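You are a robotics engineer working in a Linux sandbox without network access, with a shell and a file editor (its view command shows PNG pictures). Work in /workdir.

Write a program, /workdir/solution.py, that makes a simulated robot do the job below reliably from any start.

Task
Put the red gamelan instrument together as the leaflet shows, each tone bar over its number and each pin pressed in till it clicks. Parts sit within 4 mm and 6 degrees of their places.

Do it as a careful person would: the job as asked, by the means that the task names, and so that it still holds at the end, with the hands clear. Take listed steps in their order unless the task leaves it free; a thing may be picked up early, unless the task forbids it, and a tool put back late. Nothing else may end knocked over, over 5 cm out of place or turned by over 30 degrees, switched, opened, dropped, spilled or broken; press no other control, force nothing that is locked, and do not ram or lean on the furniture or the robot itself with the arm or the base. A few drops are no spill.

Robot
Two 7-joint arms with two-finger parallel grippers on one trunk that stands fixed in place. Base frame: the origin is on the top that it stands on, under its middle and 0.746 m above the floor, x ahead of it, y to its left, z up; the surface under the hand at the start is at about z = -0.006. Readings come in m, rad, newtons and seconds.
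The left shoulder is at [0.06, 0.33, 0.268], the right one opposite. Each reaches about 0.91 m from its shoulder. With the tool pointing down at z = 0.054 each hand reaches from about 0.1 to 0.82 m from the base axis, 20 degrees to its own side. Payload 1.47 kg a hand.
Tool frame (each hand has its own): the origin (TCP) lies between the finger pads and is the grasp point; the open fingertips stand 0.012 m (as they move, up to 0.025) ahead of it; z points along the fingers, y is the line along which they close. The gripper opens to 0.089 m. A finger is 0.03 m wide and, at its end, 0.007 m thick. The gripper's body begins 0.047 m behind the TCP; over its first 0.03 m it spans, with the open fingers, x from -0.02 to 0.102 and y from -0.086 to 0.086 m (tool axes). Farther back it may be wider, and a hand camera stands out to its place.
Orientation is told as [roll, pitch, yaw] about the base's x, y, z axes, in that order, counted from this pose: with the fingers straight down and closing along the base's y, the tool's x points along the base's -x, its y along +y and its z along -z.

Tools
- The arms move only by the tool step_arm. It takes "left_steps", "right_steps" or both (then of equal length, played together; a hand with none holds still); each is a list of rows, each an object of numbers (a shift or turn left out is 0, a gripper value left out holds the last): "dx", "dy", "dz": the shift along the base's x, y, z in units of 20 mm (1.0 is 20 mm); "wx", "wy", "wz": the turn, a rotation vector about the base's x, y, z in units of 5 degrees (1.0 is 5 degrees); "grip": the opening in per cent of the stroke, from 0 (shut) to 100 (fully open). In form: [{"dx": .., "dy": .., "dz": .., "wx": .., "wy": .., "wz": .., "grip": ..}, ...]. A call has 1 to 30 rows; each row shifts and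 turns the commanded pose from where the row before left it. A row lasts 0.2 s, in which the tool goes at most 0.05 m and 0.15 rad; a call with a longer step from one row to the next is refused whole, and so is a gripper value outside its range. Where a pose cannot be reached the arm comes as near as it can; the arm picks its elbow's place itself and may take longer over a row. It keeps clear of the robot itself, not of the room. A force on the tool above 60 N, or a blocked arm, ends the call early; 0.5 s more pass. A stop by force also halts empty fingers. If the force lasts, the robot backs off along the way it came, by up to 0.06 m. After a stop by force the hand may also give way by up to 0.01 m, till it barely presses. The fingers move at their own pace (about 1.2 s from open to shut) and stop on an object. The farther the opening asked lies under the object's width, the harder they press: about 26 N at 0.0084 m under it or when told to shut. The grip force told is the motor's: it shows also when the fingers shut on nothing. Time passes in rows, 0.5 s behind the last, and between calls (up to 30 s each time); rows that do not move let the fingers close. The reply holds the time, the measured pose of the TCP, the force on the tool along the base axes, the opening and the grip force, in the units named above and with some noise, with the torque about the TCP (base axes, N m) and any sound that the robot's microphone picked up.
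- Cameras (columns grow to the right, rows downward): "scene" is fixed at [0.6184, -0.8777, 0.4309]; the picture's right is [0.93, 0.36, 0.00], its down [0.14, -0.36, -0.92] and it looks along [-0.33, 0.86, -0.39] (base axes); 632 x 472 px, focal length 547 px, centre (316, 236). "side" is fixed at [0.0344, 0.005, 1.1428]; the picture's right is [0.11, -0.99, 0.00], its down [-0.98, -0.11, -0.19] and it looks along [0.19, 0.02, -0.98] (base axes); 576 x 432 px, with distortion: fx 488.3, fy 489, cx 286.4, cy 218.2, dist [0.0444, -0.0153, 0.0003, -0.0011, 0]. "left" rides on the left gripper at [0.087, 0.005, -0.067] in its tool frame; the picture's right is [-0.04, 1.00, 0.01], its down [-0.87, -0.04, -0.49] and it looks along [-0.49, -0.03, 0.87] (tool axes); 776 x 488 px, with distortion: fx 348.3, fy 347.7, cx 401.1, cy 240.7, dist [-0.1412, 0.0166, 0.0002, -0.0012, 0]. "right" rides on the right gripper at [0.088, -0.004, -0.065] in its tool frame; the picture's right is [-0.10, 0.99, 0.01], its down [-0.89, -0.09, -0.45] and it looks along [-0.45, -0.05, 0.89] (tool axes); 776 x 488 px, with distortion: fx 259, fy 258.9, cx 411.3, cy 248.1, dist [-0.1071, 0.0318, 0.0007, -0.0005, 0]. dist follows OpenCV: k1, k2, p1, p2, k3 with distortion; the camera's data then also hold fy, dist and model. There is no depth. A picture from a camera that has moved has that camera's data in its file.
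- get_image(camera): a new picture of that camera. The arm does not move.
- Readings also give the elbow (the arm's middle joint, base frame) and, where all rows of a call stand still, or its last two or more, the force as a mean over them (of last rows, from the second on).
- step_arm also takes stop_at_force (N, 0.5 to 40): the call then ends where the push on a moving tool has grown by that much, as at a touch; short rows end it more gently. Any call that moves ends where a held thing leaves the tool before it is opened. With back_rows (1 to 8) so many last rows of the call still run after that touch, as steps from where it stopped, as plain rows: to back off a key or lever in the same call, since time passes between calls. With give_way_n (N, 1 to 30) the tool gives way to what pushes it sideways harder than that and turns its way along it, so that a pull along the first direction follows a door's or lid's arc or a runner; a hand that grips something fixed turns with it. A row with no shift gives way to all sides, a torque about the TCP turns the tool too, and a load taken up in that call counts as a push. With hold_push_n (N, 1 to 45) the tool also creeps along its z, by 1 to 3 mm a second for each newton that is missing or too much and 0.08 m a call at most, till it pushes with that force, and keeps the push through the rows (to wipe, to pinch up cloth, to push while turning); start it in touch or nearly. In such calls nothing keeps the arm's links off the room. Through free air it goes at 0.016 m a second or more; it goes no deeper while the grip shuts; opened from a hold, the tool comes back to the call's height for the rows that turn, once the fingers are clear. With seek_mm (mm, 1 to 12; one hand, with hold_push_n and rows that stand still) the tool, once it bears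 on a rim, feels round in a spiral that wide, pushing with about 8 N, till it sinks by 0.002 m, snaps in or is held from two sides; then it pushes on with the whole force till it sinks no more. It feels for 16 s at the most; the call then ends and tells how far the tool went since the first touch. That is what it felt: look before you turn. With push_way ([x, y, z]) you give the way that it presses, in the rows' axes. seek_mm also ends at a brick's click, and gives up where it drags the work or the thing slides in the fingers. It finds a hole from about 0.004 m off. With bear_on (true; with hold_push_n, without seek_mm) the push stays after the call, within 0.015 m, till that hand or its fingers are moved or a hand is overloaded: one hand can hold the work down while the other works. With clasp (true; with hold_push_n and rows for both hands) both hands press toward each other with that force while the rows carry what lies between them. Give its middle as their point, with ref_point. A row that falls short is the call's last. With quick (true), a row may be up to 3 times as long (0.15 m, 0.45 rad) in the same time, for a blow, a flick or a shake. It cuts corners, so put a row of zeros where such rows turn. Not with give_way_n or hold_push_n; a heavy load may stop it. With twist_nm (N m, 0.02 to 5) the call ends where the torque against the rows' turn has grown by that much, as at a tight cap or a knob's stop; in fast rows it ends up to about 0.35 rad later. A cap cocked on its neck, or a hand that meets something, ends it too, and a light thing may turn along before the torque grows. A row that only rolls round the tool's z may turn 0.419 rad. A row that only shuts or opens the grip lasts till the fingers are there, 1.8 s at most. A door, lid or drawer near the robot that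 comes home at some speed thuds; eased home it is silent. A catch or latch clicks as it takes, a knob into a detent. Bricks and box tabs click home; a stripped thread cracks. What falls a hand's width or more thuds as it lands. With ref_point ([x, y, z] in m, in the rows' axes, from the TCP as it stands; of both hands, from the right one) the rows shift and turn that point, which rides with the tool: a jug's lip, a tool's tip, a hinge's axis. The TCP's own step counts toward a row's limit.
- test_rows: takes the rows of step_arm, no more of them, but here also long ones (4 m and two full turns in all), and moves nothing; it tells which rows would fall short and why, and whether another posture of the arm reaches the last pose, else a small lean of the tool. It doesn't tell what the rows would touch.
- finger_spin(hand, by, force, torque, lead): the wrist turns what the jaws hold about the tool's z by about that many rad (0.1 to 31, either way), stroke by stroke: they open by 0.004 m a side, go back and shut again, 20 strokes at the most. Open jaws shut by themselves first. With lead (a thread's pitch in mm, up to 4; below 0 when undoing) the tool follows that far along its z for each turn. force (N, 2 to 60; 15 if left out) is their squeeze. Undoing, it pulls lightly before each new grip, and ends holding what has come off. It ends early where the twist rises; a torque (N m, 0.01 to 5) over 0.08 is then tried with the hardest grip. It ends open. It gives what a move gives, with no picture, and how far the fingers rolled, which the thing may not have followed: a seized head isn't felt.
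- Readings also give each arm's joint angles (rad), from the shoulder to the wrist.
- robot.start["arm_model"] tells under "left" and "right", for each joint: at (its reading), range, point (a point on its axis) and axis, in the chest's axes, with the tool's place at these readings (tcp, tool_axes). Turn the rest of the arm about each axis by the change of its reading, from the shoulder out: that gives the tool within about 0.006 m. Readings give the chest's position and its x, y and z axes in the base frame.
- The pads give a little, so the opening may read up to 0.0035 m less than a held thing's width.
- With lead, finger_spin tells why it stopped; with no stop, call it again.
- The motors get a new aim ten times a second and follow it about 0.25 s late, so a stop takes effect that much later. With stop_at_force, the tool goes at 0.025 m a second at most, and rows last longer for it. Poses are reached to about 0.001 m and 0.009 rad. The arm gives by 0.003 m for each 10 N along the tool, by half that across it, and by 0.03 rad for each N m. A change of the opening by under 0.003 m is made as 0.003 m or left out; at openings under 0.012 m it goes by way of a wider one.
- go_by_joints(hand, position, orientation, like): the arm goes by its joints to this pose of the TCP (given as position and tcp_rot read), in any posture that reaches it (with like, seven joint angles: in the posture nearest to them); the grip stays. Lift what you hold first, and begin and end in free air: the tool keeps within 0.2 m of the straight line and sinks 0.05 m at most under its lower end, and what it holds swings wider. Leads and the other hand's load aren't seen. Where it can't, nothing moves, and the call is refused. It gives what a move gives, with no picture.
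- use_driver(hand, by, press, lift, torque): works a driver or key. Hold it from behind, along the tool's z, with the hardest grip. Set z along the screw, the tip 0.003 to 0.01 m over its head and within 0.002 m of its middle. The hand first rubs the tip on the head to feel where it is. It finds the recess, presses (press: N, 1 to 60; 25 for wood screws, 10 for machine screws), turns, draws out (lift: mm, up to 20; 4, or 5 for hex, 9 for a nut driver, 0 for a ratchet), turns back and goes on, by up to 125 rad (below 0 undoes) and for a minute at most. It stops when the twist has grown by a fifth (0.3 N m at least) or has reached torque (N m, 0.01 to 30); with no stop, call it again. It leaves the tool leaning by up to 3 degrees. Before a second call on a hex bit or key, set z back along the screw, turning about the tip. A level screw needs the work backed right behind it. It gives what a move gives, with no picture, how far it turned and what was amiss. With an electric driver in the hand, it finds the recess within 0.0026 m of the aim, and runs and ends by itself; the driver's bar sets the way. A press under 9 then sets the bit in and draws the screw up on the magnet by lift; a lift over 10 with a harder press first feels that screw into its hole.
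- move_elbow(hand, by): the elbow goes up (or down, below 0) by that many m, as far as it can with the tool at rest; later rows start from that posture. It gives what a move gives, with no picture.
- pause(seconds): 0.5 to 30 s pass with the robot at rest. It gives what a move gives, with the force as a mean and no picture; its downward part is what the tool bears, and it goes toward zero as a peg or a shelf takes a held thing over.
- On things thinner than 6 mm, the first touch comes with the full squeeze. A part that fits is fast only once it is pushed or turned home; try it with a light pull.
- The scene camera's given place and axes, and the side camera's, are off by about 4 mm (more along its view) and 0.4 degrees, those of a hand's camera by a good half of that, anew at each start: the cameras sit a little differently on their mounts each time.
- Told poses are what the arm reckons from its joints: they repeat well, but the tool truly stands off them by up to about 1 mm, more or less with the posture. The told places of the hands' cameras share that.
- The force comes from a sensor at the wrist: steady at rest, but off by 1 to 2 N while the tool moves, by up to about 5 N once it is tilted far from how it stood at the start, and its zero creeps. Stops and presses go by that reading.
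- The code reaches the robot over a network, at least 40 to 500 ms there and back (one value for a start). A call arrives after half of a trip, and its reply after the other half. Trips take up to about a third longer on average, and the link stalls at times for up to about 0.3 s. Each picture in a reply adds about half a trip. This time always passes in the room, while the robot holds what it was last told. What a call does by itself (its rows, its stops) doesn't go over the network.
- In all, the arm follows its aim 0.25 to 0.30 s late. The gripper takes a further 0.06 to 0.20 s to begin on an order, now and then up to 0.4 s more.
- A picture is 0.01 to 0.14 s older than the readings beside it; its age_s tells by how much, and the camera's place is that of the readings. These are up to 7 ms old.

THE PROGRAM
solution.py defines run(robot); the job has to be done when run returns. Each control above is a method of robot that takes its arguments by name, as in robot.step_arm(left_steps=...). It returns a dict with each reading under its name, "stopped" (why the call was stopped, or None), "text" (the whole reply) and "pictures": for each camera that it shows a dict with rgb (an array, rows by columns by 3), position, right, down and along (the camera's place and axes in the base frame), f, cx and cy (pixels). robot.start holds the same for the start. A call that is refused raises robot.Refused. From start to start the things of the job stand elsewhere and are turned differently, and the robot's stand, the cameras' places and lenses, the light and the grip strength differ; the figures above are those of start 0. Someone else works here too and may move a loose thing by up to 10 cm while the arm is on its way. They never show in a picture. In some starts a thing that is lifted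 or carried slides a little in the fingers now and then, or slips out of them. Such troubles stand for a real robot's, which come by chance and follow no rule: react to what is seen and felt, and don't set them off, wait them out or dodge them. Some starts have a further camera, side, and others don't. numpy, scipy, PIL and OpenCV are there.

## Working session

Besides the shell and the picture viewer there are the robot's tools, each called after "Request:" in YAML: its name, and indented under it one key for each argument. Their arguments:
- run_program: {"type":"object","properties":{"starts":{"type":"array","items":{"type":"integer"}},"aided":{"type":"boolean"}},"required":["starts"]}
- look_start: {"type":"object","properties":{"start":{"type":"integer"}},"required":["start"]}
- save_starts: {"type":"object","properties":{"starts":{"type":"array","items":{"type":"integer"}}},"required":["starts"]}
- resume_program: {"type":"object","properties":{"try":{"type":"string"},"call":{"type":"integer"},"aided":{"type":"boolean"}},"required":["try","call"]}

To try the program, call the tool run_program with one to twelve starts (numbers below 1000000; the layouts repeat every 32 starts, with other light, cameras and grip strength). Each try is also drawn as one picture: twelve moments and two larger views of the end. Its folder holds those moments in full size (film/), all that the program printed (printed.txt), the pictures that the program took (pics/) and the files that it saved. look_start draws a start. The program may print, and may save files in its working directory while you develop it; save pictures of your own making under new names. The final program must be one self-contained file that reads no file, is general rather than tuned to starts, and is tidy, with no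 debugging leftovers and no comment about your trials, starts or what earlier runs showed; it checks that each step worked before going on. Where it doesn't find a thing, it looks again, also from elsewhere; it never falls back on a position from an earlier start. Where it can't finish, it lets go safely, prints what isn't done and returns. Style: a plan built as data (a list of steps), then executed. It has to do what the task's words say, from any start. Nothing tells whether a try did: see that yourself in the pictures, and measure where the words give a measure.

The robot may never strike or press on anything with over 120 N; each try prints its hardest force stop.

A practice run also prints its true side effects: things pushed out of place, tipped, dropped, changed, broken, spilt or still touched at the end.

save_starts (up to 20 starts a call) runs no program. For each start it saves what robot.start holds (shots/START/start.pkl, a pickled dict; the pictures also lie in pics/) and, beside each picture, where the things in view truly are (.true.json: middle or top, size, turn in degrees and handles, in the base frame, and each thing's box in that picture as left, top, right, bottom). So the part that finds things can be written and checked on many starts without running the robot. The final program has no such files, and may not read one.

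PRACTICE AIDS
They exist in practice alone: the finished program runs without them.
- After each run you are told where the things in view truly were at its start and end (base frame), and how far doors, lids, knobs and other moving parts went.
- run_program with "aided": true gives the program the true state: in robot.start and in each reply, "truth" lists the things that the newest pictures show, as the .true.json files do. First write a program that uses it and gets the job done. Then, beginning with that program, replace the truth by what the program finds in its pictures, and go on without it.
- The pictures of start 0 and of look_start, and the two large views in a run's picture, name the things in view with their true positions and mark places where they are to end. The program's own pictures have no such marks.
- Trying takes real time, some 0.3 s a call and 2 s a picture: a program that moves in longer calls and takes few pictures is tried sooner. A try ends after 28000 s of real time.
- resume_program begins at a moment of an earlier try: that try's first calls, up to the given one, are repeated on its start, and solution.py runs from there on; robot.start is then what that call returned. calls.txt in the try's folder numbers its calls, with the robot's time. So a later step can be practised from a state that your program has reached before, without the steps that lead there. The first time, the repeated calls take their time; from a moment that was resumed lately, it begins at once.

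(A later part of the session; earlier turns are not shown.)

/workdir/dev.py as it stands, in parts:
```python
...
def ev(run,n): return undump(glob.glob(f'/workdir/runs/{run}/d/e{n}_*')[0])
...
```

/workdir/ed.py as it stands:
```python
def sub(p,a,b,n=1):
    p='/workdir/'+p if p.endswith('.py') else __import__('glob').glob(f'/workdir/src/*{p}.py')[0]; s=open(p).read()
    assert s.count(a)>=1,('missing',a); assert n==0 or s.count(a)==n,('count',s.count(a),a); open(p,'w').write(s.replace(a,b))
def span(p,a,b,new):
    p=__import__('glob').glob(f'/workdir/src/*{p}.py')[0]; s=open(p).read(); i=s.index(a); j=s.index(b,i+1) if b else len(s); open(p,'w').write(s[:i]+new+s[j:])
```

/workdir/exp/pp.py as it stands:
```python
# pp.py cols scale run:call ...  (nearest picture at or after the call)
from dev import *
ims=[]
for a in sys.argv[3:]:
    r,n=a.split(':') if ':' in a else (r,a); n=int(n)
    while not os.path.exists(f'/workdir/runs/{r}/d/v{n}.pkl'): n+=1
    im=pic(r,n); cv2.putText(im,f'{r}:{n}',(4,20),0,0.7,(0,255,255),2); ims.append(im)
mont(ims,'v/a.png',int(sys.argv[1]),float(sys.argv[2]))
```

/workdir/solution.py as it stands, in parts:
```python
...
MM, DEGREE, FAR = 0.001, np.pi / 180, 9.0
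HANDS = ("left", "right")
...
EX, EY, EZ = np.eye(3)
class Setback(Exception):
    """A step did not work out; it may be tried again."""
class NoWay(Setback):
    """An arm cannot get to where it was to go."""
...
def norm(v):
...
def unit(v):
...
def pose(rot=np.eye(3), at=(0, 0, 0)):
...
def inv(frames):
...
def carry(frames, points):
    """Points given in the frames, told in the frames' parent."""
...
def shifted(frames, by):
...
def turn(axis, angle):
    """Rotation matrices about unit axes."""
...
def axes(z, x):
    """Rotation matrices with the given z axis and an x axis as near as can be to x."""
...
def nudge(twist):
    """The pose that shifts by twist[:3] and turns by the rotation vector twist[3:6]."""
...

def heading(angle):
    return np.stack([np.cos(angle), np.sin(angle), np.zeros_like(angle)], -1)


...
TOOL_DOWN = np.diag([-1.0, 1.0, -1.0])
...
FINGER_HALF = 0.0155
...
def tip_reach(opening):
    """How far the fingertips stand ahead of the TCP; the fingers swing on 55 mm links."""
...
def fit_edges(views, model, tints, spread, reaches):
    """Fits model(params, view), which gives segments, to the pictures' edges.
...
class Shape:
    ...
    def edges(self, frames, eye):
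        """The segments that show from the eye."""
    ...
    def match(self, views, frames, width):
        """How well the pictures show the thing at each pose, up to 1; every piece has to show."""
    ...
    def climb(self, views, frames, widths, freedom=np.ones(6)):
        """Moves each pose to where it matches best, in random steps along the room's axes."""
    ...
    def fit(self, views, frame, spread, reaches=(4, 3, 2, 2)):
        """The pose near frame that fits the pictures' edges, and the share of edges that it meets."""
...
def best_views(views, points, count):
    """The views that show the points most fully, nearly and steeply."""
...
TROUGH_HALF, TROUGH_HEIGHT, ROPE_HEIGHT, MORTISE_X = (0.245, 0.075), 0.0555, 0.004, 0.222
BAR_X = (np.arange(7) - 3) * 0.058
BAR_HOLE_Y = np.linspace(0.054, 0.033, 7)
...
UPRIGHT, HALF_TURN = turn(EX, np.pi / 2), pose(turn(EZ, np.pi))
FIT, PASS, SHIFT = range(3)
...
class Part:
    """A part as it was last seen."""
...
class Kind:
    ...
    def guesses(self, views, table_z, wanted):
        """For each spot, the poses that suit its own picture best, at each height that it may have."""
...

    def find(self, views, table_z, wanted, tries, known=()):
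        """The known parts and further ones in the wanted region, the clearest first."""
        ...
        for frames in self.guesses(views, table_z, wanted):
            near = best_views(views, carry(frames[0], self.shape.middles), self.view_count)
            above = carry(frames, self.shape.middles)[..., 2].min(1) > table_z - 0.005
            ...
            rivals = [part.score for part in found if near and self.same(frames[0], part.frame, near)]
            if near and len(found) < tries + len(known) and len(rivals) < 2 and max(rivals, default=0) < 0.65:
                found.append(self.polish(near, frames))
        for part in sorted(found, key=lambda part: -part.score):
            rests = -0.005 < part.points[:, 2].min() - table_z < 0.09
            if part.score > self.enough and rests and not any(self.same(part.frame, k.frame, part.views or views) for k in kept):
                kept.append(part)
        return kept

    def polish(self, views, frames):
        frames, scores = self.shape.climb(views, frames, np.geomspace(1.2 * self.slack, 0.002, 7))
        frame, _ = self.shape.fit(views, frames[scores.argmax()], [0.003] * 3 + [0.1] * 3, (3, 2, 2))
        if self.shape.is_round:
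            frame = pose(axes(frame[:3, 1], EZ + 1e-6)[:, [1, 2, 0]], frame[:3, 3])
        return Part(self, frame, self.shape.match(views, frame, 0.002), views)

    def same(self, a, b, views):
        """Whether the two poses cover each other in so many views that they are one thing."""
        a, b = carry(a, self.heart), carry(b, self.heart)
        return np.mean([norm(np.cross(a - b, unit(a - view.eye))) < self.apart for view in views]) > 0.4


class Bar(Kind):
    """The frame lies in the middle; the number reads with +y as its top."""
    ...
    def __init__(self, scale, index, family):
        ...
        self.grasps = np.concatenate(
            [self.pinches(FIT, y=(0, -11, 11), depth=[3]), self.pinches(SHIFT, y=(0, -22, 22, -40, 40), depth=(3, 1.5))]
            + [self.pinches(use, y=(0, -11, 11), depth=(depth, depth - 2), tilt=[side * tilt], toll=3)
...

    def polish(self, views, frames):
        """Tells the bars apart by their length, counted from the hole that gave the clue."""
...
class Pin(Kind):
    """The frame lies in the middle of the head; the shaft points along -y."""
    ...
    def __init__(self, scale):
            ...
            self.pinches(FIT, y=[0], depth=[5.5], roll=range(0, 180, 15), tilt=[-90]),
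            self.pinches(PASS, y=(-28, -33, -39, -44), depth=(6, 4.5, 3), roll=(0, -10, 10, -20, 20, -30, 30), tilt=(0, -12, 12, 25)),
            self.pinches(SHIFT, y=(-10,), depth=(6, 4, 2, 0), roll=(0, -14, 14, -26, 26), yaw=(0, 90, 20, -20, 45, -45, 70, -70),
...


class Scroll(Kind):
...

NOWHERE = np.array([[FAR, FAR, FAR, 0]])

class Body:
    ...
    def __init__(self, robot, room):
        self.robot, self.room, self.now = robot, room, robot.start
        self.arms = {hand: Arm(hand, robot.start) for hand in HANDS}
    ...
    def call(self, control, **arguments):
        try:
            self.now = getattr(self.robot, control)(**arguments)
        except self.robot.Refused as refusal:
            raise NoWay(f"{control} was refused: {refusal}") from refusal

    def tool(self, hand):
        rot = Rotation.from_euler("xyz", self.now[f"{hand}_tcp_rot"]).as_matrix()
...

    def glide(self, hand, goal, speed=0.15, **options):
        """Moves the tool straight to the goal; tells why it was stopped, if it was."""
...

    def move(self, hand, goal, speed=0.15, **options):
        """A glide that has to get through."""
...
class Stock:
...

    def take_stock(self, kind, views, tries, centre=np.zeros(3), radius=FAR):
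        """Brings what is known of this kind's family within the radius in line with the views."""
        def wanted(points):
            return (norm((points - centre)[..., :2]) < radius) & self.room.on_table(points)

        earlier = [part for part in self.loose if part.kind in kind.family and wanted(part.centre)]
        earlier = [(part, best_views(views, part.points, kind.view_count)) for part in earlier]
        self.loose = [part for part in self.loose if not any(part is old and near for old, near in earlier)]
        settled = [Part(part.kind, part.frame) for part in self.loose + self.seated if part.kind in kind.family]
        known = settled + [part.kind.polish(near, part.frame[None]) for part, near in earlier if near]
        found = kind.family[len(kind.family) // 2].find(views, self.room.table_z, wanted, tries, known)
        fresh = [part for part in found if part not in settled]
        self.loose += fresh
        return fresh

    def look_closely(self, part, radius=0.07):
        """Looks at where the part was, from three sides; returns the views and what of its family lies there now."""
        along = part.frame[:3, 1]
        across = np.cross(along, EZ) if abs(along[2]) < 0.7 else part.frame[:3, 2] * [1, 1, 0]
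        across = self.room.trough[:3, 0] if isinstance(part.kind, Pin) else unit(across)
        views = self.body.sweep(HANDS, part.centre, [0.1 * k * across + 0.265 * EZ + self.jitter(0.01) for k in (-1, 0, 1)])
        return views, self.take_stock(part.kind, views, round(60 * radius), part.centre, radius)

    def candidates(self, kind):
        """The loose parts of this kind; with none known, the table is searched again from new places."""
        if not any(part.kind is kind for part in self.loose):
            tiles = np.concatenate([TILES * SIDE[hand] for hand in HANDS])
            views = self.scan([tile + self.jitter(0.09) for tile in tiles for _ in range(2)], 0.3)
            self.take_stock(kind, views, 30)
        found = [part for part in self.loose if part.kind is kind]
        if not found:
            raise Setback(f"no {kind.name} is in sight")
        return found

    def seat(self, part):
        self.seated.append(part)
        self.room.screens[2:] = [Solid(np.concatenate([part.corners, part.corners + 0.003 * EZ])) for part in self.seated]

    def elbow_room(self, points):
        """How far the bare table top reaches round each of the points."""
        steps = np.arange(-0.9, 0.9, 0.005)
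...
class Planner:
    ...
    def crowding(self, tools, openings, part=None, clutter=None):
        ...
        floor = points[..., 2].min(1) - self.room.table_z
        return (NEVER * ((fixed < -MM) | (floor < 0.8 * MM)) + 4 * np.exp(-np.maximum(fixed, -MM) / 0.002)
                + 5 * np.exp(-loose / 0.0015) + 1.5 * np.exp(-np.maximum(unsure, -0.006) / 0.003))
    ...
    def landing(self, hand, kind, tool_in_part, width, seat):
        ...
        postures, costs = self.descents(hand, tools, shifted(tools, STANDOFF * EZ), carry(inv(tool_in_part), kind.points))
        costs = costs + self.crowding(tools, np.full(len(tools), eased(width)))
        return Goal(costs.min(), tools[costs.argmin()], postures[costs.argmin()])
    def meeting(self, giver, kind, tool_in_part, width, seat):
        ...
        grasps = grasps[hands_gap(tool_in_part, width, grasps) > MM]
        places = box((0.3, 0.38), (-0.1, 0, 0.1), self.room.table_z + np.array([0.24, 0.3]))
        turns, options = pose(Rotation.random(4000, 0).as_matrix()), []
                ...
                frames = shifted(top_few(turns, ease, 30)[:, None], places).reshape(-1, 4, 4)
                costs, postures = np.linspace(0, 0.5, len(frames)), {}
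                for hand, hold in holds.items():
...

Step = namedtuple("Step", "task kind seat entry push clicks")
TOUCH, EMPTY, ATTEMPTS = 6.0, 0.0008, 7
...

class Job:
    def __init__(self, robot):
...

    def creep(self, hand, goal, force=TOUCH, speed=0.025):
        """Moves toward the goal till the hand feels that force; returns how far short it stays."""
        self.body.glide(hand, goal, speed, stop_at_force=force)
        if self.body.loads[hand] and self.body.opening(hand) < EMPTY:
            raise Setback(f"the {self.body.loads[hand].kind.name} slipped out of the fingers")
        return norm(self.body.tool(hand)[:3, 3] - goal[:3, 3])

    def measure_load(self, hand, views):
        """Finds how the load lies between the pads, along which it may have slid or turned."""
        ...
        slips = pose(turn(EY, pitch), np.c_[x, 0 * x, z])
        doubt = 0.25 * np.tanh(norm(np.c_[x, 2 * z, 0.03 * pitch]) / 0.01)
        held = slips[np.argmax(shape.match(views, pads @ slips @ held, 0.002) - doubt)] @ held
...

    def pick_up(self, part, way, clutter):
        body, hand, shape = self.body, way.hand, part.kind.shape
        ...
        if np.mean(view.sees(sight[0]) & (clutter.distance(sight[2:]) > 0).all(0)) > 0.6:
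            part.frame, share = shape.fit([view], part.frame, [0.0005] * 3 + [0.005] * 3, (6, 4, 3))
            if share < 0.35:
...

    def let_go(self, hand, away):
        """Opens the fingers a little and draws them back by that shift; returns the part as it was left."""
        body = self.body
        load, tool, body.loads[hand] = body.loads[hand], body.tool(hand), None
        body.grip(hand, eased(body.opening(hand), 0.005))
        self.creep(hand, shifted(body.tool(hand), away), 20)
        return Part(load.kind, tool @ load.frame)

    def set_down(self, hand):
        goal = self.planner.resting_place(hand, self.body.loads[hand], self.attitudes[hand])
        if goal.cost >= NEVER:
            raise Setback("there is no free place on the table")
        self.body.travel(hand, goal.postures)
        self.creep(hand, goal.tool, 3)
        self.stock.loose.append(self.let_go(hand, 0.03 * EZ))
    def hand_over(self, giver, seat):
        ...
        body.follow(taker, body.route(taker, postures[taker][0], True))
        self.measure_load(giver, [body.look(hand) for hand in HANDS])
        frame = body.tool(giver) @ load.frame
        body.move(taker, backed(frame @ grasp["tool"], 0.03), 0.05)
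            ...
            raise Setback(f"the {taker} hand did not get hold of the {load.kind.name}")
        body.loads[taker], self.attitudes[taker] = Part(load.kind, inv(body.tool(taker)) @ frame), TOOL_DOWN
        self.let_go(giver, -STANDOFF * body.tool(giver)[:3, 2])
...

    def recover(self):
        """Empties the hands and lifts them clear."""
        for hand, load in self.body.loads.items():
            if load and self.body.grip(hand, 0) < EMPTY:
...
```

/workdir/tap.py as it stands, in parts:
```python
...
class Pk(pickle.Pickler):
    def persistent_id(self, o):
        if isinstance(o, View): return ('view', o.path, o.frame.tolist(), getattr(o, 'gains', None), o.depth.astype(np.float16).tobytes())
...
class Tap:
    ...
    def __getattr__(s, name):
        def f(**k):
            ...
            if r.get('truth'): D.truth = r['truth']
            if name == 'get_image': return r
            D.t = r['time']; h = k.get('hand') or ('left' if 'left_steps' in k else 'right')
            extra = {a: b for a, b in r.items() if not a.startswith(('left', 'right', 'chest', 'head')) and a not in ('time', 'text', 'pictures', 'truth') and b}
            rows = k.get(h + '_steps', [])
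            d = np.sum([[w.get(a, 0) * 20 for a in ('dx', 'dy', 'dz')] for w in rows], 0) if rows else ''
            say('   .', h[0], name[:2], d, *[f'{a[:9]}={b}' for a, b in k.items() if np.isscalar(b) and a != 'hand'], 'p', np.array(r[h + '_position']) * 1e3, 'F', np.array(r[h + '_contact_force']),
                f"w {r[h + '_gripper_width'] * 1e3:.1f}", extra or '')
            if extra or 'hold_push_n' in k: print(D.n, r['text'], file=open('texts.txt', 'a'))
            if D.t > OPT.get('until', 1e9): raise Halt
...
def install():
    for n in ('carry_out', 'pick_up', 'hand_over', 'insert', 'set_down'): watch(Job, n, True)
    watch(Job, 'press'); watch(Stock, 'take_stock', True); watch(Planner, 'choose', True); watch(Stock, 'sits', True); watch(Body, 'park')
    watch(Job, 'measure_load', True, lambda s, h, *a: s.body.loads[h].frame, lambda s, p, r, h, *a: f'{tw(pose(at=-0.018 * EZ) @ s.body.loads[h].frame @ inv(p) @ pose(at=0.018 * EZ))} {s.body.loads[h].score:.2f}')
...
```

View /workdir/v/a.png

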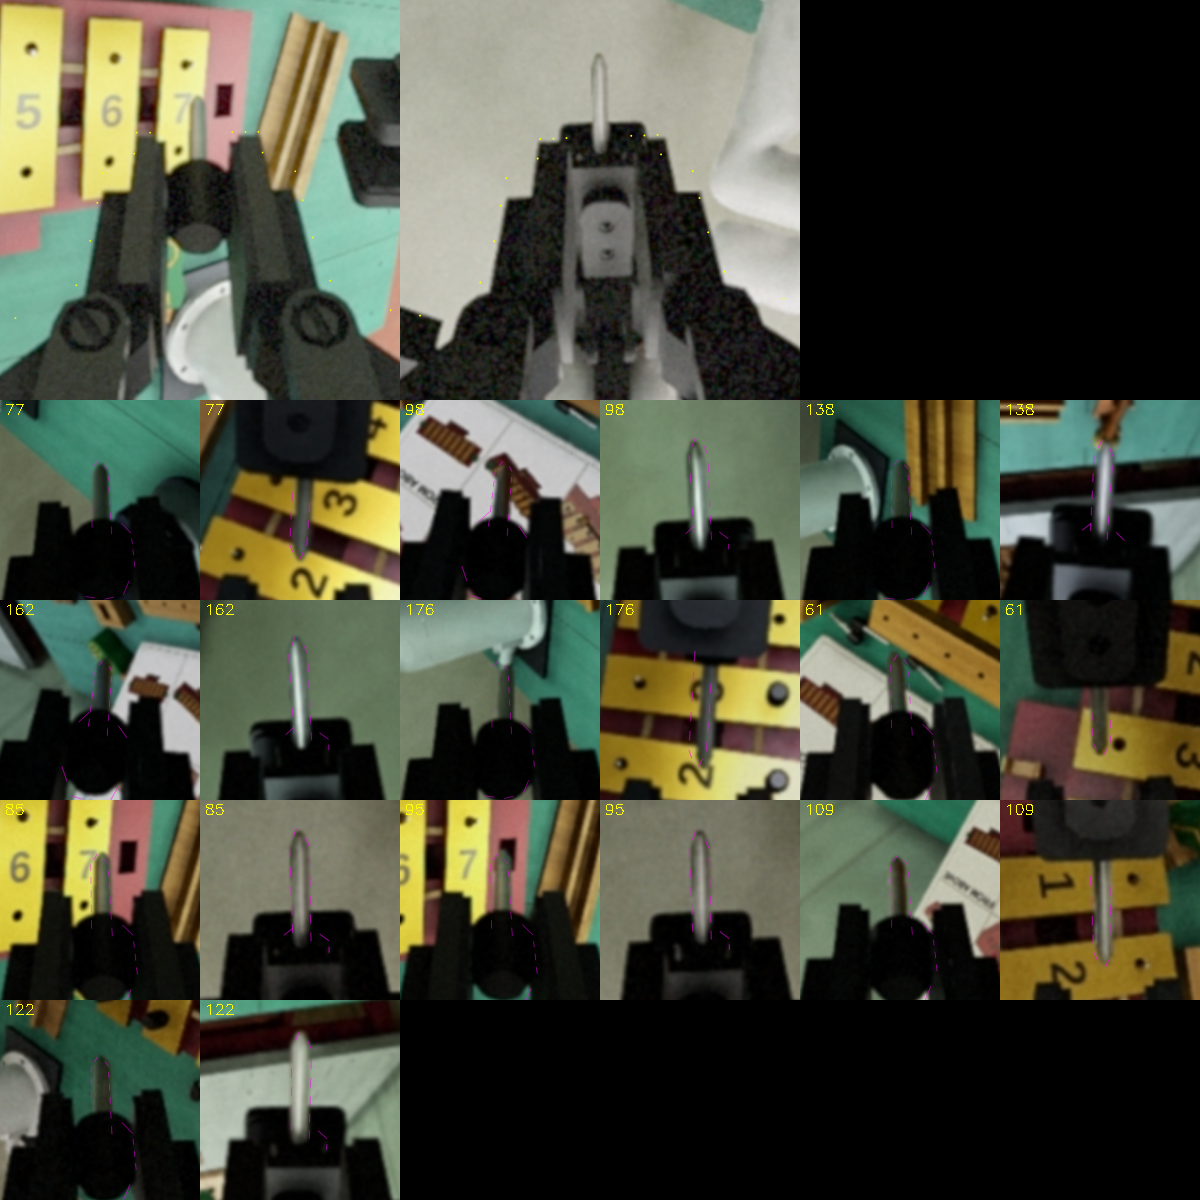

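```bash
cd /workdir
cat > /tmp/e.py <<'EOF'
from ed import *
sub('body','''        try:
            self.now = getattr(self.robot, control)(**arguments)
        except self.robot.Refused as refusal:
            raise NoWay(f"{control} was refused: {refusal}") from refusal
''','''        widths = {hand: self.opening(hand) for hand, load in self.loads.items() if load}
        try:
            self.now = getattr(self.robot, control)(**arguments)
        except self.robot.Refused as refusal:
            raise NoWay(f"{control} was refused: {refusal}") from refusal
        self.heard += self.now.get("heard") or ""
        for hand, width in widths.items():
            if self.opening(hand) < max(0.7 * width, EMPTY):
                raise Setback(f"the {self.loads[hand].kind.name} slipped")
''')
sub('body','NOWHERE = np.array([[FAR, FAR, FAR, 0]])','NOWHERE, EMPTY = np.array([[FAR, FAR, FAR, 0]]), 0.0015')
sub('body','self.robot, self.room, self.now = robot, room, robot.start','self.robot, self.room, self.now, self.heard = robot, room, robot.start, ""')
sub('kinds','''                kept.append(part)
        return kept
''','''                kept.append(part)
        return kept

    def settle(self, part, table_z):
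        """The part laid level and, if it is about that low, on the table, provided that its pictures agree."""
        upward = np.abs(part.frame[2, :3]) == np.abs(part.frame[2, :3]).max()
        up = part.frame[:3, :3] @ (upward * np.sign(part.frame[2, :3]))
        frame = pose(turn(unit(np.cross(up, EZ)), np.arccos(min(up[2], 1))), part.centre) @ shifted(part.frame, -part.centre)
        gap = carry(frame, self.points)[:, 2].min() - table_z
        lies = abs(gap) < 0.007
        spread = np.r_[np.where(upward & lies, 1e-5, 0.003), np.where(upward, 0.1, 1e-5)]
        frame, _ = self.shape.fit(part.views, shifted(frame, -gap * lies * EZ), spread)
        score = self.shape.match(part.views, frame, 0.002)
        return Part(self, frame, max(score, part.score), part.views) if score > part.score - (0.1 if lies else 0.02) else part
''')
span('stock','    def take_stock','    def seat(','''    def take_stock(self, kind, views, tries, centre=np.zeros(3), radius=FAR):
        """Brings what is known of this kind's family within the radius in line with the views."""
        def wanted(points):
            return (norm((points - centre)[..., :2]) < radius) & self.room.on_table(points)

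        earlier = [part for part in self.loose if part.kind in kind.family and wanted(part.centre)]
        earlier = {part: near for part in earlier if (near := best_views(views, part.points, kind.view_count))}
        self.loose = [part for part in self.loose if part not in earlier]
        others = [Part(part.kind, part.frame) for part in self.loose + self.seated if part.kind in kind.family]
        again = [part.kind.polish(near, part.frame[None]) for part, near in earlier.items()]
        fresh = kind.family[len(kind.family) // 2].find(views, self.room.table_z, wanted, tries, others, again)
        self.loose += fresh
        return fresh

    def views_round(self, part):
        """Close pictures of the part from three sides; for a pin they go along the gaps between the things."""
        along, back = part.frame[:3, 1], self.room.trough[:3, 1]
        across = unit(np.cross(along, EZ) if abs(along[2]) < 0.7 else part.frame[:3, 2] * [1, 1, 0])
        across = self.room.trough[:3, 0] if isinstance(part.kind, Pin) else across
        outward = back * np.sign(back @ (part.centre - self.room.trough[:3, 3]))
        offsets = -0.1 * across, 0.03 * outward, 0.1 * across
        return self.body.sweep(HANDS, part.centre, [offset + 0.265 * EZ + self.jitter(0.01) for offset in offsets])

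    def seek(self, kind, reluctance):
        """Looks till parts of this kind show clearly: where they were, round there, then all over the table."""
        sure, phantoms = kind.enough + 0.2, [np.full(3, FAR)]
        for _ in range(40):
            leads = [part for part in self.loose
                     if part.kind is kind and (part.score > sure or norm((phantoms - part.centre)[:, :2]).min() > 0.04)]
            if not leads:
                if sure < kind.enough + 0.03:
                    break
                tiles = np.concatenate([TILES * SIDE[hand] for hand in HANDS])
                self.take_stock(kind, self.scan([tile + self.jitter(0.1) for tile in tiles for _ in range(2)], 0.3), 30)
                sure, phantoms = sure - 0.06, phantoms[:1]
                continue
            lead = min(leads, key=lambda part: reluctance(part) - 10 * min(part.score, sure))
            phantoms.append(lead.centre)
            with suppress(NoWay):
                views = self.views_round(lead)
                clear = [part for part in self.take_stock(kind, views, 4, lead.centre, 0.07) if part.kind is kind and part.score > sure]
                if clear:
                    return clear, views
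                if lead.score > sure:
                    self.take_stock(kind, views, 12, lead.centre, 0.2)
            if lead in self.loose:
                self.loose.remove(lead)
        raise Setback(f"no {kind.name} is in sight")

    def seen_near(self, kind, frame, views):
        """Where the views show a part that should have this pose, slid on the level; None if they don't."""
        frames, _ = kind.shape.climb(views, np.array([frame] * 3), np.geomspace(0.008, 0.002, 8), LEVEL)
        upward = np.abs(frame[2, :3]) > 0.7
        spread = np.r_[np.where(upward, 0.0003, 0.001), np.where(upward, 0.02, 0.003)]
        fits = [kind.shape.fit(views, start, spread, (6, 4, 3, 2)) for start in (frame, *frames)]
        seen, share = max(fits, key=lambda fit: fit[1] + 0.15 * (fit is fits[0]))
        return seen if share > 0.4 else None

    def sits(self, kind, seat, views):
        """Whether the views show the part in its seat."""
        seat = self.room.drift(views) @ seat
        seen = self.seen_near(kind, seat, views)
        return seen is not None and norm(carry(seen, kind.points) - carry(seat, kind.points)).max() < 0.0045

''')
span('kinds','    def find(self','            near = best','''    def find(self, views, table_z, wanted, tries, others=(), again=()):
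        """The parts in the wanted region, besides those others; some may have been found again already."""
        leads, found, kept = [], [*others, *again], list(others)
        for frames in self.guesses(views, table_z, wanted):
''')
sub('kinds','len(found) < tries + len(known)','len(found) < tries + len(others) + len(again)')
sub('kinds','''        for part in sorted(found, key=lambda part: -part.score):
            rests = -0.005 < part.points[:, 2].min() - table_z < 0.09
            if part.score > self.enough and rests and not any(self.same(part.frame, k.frame, part.views or views) for k in kept):
                kept.append(part)
        return kept
''','''        found = [part.kind.settle(part, table_z) for part in found[len(others):] if part.score > self.enough]
        for part in sorted(found, key=lambda part: -part.score):
            rests = -0.005 < part.points[:, 2].min() - table_z < 0.09
            if rests and not any(self.same(part.frame, other.frame, part.views) for other in kept):
                kept.append(part)
        return kept[len(others):]
''')
span('job','Step = namedtuple','class Job','''Step = namedtuple("Step", "task kind seat entry push pinned", defaults=[None])
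TOUCH, ATTEMPTS = 6.0, 9
PECKS = np.array([(0, 0), (0, 0), (3, 0), (-3, 0), (0, 2.5), (0, -2.5), (6, 0), (-6, 0), (9, 0), (-9, 0)]) * MM


def build_plan(scale):
    """The leaflet's steps.

    A seat is told in the trough's frame. A part engages at entry above it, and is led in with the force
    push. A pin goes through the bar of the step pinned, and is then pressed till it clicks.
    """
    bars = []
    bars += [Bar(scale, index, bars) for index in range(7)]
    pin, scroll, mallet = Pin(scale), Scroll(scale), Mallet(scale)
    laying = [Step(f"lay {bar.name} over its number", bar, pose(at=(x, 0, 0.008)), 0.019, 4) for bar, x in zip(bars, BAR_X)]
    pinning = [Step(f"press in the pin of {step.kind.name}", pin, pose(UPRIGHT, (x, -y, 0.022)), 0.032, 4, step)
               for step, x, y in zip(laying, BAR_X, BAR_HOLE_Y)]
    return [*laying, *pinning,
            Step("fit the left scroll", scroll, pose(UPRIGHT, -MORTISE_X * EX), 0.022, 10),
            Step("fit the right scroll", scroll, HALF_TURN @ pose(UPRIGHT, -MORTISE_X * EX), 0.022, 10),
            Step("lay the mallet in its cradles", mallet, pose(turn(EZ, -np.pi / 2), (-0.008, -0.108, -0.0205)), 0.014, 4)]


''')
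span('job','    def creep','    def measure_load','''    def creep(self, hand, goal, force=TOUCH, speed=0.025):
        """Moves toward the goal till the hand feels that force; returns how far short it stays."""
        self.body.glide(hand, goal, speed, stop_at_force=force)
        return norm(self.body.tool(hand)[:3, 3] - goal[:3, 3])

''')
span('job','        doubt = 0.25','    def pick_up','''        scores = shape.match(views, pads @ slips @ held, 0.002)
        best = np.argmax(scores - 0.3 * np.tanh(norm(np.c_[x, 2 * z, 0.03 * pitch]) / 0.005))
        if scores[best] > 0.5:
            held = slips[best] @ held
        twist, _ = fit_edges(views, lambda twist, view: shape.edges(pads @ nudge(twist) @ held, view.eye), shape.paint.tint,
                             (0.001, 0.0003, 0.0003, 0.002, 0.006, 0.003), (8, 5, 3))
        load.frame = inv(tool) @ pads @ nudge(twist) @ held
        load.score = shape.match(views, tool @ load.frame, 0.002)

    def take_hold(self, hand, part):
        """Notes the part as the hand's load; the pads have centred it and set it square."""
        kind, tool = part.kind, self.body.tool(hand)
        held, pads = inv(tool) @ part.frame, pose(at=0.018 * EZ)
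        across = unit(held[1, :3] * [1, 0, 1]) if kind.shape.is_round else np.round(held[1, :3])
        across = held[:3, :3] @ across
        if across[1] > 0.97:
            held = pads @ nudge(np.r_[0, 0, 0, np.cross(across, EY)]) @ inv(pads) @ held
        points = carry(held, kind.points)
        y = points[(np.abs(points[:, 0]) < FINGER_HALF) & (points[:, 2] < tip_reach(self.body.opening(hand))), 1]
        self.body.loads[hand] = Part(kind, shifted(held, -(y.min() + y.max()) / 2 * EY) if len(y) else held)

''')
span('job','            part.frame, share = shape.fit','    def let_go','''            frame, share = shape.fit([view], part.frame, [0.0003] * 3 + [0.003] * 3, (6, 4, 3))
            if share < 0.35 and shape.match([view], np.array([frame, part.frame]), 0.003).max() < 0.3:
                raise Setback(f"the {part.kind.name} is no longer where it was")
        tool = part.frame @ way.grasp["tool"]
        if self.creep(hand, tool, 4) > 0.004 or body.grip(hand, 0) < EMPTY:
            self.creep(hand, backed(body.tool(hand), STANDOFF), 20)
            raise Setback(f"the fingers did not get hold of the {part.kind.name}")
        self.stock.loose.remove(part)
        self.take_hold(hand, part)
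        self.attitudes[hand] = tool[:3, :3]
        if self.creep(hand, shifted(body.tool(hand), 0.03 * EZ), 40) > 0.01:
            self.stock.loose.append(self.let_go(hand, -STANDOFF * tool[:3, 2]))
            raise Setback(f"the {part.kind.name} does not come free")
        body.rise(hand)
        self.planner.misses.pop()

''')
span('job','        self.measure_load(giver, [body.look','        frame = body.tool(giver)','''        [body.look(hand) for hand in HANDS]
''')
span('job','        body.loads[taker], self.attitudes','    def recover','''        self.take_hold(taker, Part(load.kind, frame))
        self.attitudes[taker] = TOOL_DOWN
        self.let_go(giver, -STANDOFF * body.tool(giver)[:3, 2])
        [body.look(hand) for hand in HANDS]
        return taker

    def fetch(self, kind, seat):
        """Gets a part of this kind into a hand, held ready for the seat; returns the hand."""
        def reluctance(part):
            missed = sum(norm(miss[:3, 3] - part.centre) < 0.05 for miss in self.planner.misses)
            return 0.3 * missed - 0.3 * norm(part.centre - seat[:3, 3]) - (not part.views)

        for _ in range(4):
            parts, views = self.stock.seek(kind, reluctance)
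            clutters = {part: Clutter(self.room, part, views, self.stock.overviews) for part in parts}
            ways = {part: self.planner.choose(part, seat, clutter) for part, clutter in clutters.items()}
            part, way = min(ways.items(), key=lambda option: option[1].cost)
            if way.cost >= NEVER:
                self.planner.misses.append(part.frame)
                raise Setback(f"the fingers cannot get at the {kind.name}")
            self.pick_up(part, way, clutters[part])
            if way.grasp["use"] != SHIFT:
                return way.hand if way.grasp["use"] == FIT else self.hand_over(way.hand, seat)
            self.set_down(way.hand)
        raise Setback(f"no {kind.name} could be fetched")

    def hole_offset(self, step, drift, views):
        """How far the hole of the bar that is to be pinned lies off its socket."""
        bar, seat = step.pinned.kind, drift @ self.room.place(step.pinned.seat)
        seen = self.stock.seen_near(bar, seat, views)
        return np.zeros(3) if seen is None else carry(seen - seat, -bar.hole_y * EY) * [1, 1, 0]

    def insert(self, hand, step):
        """Lowers the load into its seat, feeling round if it is blocked; returns the seat as the hand sees it."""
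        body, load = self.body, self.body.loads[hand]
        goal = self.planner.landing(hand, load.kind, inv(load.frame), body.opening(hand), self.room.place(step.seat))
        if goal.cost >= NEVER:
            raise Setback(f"the {load.kind.name} cannot be fitted as it is held")
        seat, entry = goal.tool @ load.frame, step.entry * self.room.scale * EZ
        body.travel(hand, goal.postures)
        for peck in PECKS:
            self.creep(hand, shifted(seat @ inv(load.frame), entry + 0.015 * EZ))
            views = [body.look(hand)]
            if isinstance(load.kind, Bar):
                self.measure_load(hand, views)
            drift = self.room.drift(views)
            tool = drift @ seat @ inv(load.frame) @ pose(at=(*peck, 0))
            stops = [entry + 0.005 * EZ, -0.002 * EZ]
            if step.pinned:
                aside = self.hole_offset(step, drift, views)
                stops[:1] = stops[0] + aside, entry - 0.008 * EZ + aside, entry - 0.009 * EZ
            any(body.glide(hand, shifted(tool, stop), 0.012, stop_at_force=step.push) for stop in stops)
            short = body.tool(hand)[2, 3] - tool[2, 3]
            if short < (0.014 if step.pinned else 0.004):
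                return drift @ seat
            body.move(hand, shifted(body.tool(hand), entry + (0.012 - min(short, entry[2])) * EZ), 0.04)
        raise Setback(f"the {load.kind.name} does not go in")

    def press(self, hand, seated):
        """Presses a pin home with the shut fingertips, in small steps that make up for the arm's giving way."""
        body = self.body
        home = pose(axes(-EZ, body.tool(hand)[:3, 0]), [*seated.frame[:2, 3], seated.points[:, 2].max() + tip_reach(0)])
        body.grip(hand, 0)
        self.creep(hand, shifted(home, 0.016 * EZ))
        self.creep(hand, shifted(home, -0.008 * EZ), 3, 0.008)
        pushed = np.zeros(6)
        for _ in range(20):
            miss, force = twist_between(body.tool(hand), home), body.force(hand)
            is_home = abs(miss[2]) < (0.004 if "snap" in body.heard else 0.0025) and force[2] > 8
            if is_home or force[2] > 50 or not -0.011 < miss[2] < 0.004:
                break
            push = np.r_[0.9 * miss[:2] + 0.0003 * force[:2], -0.003, 0.9 * miss[3:]]
            pushed += push
            if body.step(hand, push, 0.008):
                pushed[:] = 0
        body.step(hand, np.r_[0.012 * EZ, 0, 0, 0] - pushed, 0.06)
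        if not is_home:
            raise Setback("the pin did not click home")

    def carry_out(self, step):
        body, stock, seat = self.body, self.stock, self.room.place(step.seat)
        hand = self.fetch(step.kind, seat)
        body.heard = ""
        part = Part(step.kind, self.insert(hand, step))
        self.let_go(hand, -0.035 * body.tool(hand)[:3, 2])
        stock.loose.append(part)
        if step.pinned:
            self.press(hand, part)
        body.rise(hand)
        if not (step.pinned or stock.sits(step.kind, seat, [body.look(hand)]) or stock.sits(step.kind, seat, stock.views_round(part))):
            raise Setback(f"the {step.kind.name} does not sit in its place")
        stock.loose.remove(part)
        stock.seat(Part(step.kind, seat))

''')
span('job','        for hand, load in self.body.loads.items','    def persist','''        body = self.body
        for hand, load in body.loads.items():
            body.loads[hand] = None
            if load and body.grip(hand, 0) < EMPTY:
                frame = body.tool(hand) @ load.frame
                self.stock.loose.append(Part(load.kind, shifted(frame, (self.room.table_z + 0.02 - frame[2, 3]) * EZ)))
            elif load:
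                body.loads[hand] = load
                self.set_down(hand)
            body.rise(hand)

''')
span('body','    def glide','    def move(','''    def step(self, hand, twist, speed, **options):
        """Shifts and turns the tool's aim evenly; tells why it was stopped, if it was."""
        count = int(np.clip(np.ceil(max(norm(twist[:3]) / (0.2 * speed), norm(twist[3:]) / 0.11)), 1, 30))
        row = dict(zip(("dx", "dy", "dz", "wx", "wy", "wz"), (twist / np.repeat([0.02, 5 * DEGREE], 3) / count).tolist()))
        self.call("step_arm", **{f"{hand}_steps": [row] * count}, **options)
        return self.now["stopped"]

    def glide(self, hand, goal, speed=0.15, **options):
        return self.step(hand, twist_between(self.tool(hand), goal), speed, **options)

''')
sub('geometry','def heading(','''def twist_between(start, goal):
    """The shift and the rotation vector, in the room's axes, that take one pose to another."""
    return np.r_[goal[:3, 3] - start[:3, 3], Rotation.from_matrix(goal[:3, :3] @ start[:3, :3].T).as_rotvec()]


def heading(''')
sub('kinds','depth=(6, 4.5, 3), roll=(0, -10','depth=(6.5, 4.5, 3), roll=(0, -10')
sub('kinds','FIT, y=(0, -11, 11), depth=[3])','FIT, y=(0, -11, 11), depth=(3, 1.5))')
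sub('planner','floor < 0.8 * MM','floor < 0.3 * MM')
sub('planner','np.array([0.24, 0.3])','np.array([0.185, 0.22, 0.28])')
sub('planner','costs, postures = np.linspace(0, 0.5, len(frames)), {}','costs, postures = np.linspace(0, 0.5, len(frames)) + 10 * frames[:, 2, 3], {}')
sub('planner','''        costs = costs + self.crowding(tools, np.full(len(tools), eased(width)))''','''        costs = costs + self.crowding(tools, np.full(len(tools), eased(width))) + np.abs(tools[:, :3, 0] @ self.room.trough[:3, 0])''')
sub('tap.py','''            if name == 'get_image': return r''','''            if name == 'get_image':
                for h, load in (D.job.body.loads.items() if hasattr(D.job, 'stock') and r.get('truth') else []):
                    if load and h == k['camera']:
                        T = D.job.body.tool(h); mid = {'pin': (0, -17, 0), 'scroll': (-11, 25, 0)}.get(load.kind.name, (0, 0, 0)); c = carry(T @ load.frame, np.array(mid) * MM * load.kind.scale)
                        t = min(r['truth'], key=lambda t: norm(t['centre'] - c))
                        if norm(t['centre'] - c) < 0.05: say('   . HELD', load.kind.name, (t['centre'] - c) @ T[:3, :3] * 1e3, 'tilt', t.get('tilt'))
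                return r''')
sub('tap.py',"if extra or 'hold_push_n' in k: print(D.n, r['text'], file=open('texts.txt', 'a'))","if extra: print(D.n, r['text'], file=open('texts.txt', 'a'))")
sub('tap.py',"""f"w {r[h + '_gripper_width'] * 1e3:.1f}", extra or '')""","""f"w {r[h + '_gripper_width'] * 1e3:.1f}", *['TOUCH' if 'as much as was asked' in str(b) else f'{a}: {b}' for a, b in extra.items() if not a.startswith('stopped ')])""")
sub('tap.py',"watch(Body, 'park')","watch(Stock, 'seen_near', False, None, lambda s, p, r, k, f, v: None if r is None else tw(inv(f) @ r))")
EOF
PYTHONPATH=. python3 /tmp/e.py && python3 build.py && python3 -m pyflakes solution.py 2>&1 | head -5
cat > /tmp/a.py <<'EOF'
from dev import *
for r,e in (('011_start2',85),('011_start2',154),('011_start2',194),('011_start9',77),('011_start9',73),('011_start9',50)):
    c=ev(r,e); job=c['job']; part,way,cl=c['args']; p=part.kind.settle(part,job.room.table_z); job.stock.loose.remove(part); job.planner.misses=[]
    print(show(part),show(p),p.kind.shape.match(p.views,p.frame,0.002).round(2),p.frame[2,:3],show(job.planner.choose(p,job.room.place(build_plan(job.room.scale)[8 if p.kind.name=='pin' else 6].seat),cl)))
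for r,e,k in (('011_start9',63,7),('011_start9',97,8),('011_start2',178,10)):
    c=ev(r,e); job=c['job']; V=c['args'][1]; print(job.hole_offset(build_plan(job.room.scale)[k],job.room.drift(V),V)*1e3)
EOF
./py /tmp/a.py
```

```text
1827 lines
python3.13: No module named pyflakes
<pin [ 502.581 -226.68    -0.734] 0.93> <pin [ 502.298 -226.299    1.633] 0.93> 0.92 [-0. -0.  1.] Way(1.7 right use 1 c 0.0 w 5 o 17)
<pin [402.491 127.515   2.934] 0.85> <pin [402.632 127.633   1.633] 0.86> 0.86 [-0.  0.  1.] Way(1.6 left use 1 c 0.0 w 5 o 17)
<pin [ 502.951 -227.096   -0.982] 0.94> <pin [ 503.459 -226.544    1.633] 0.94> 0.92 [-0.  0.  1.] Way(2.7 right use 1 c 0.5 w 5 o 17)
<pin [135.339 -48.765   2.666] 0.89> <pin [135.222 -49.737  -1.005] 0.89> 0.83 [ 0. -0.  1.] Way(1.2 left use 1 c 0.0 w 5 o 17)
<pin [ 537.372 -245.393   -2.208] 0.88> <pin [ 537.453 -245.555   -1.005] 0.88> 0.88 [ 0. -0.  1.] Way(4.0 right use 1 c 0.1 w 5 o 17)
<tone bar 7 [274.046 313.315  17.302] 0.94> <tone bar 7 [274.038 313.309  17.312] 0.94> 0.94 [ 0. -0.  1.] Way(2.0 right use 0 c 0.7 w 40 o 52)
[-1.066  0.038 -0.   ]
[ 0.266  0.333 -0.   ]
[-0.25  -0.608 -0.   ]
```

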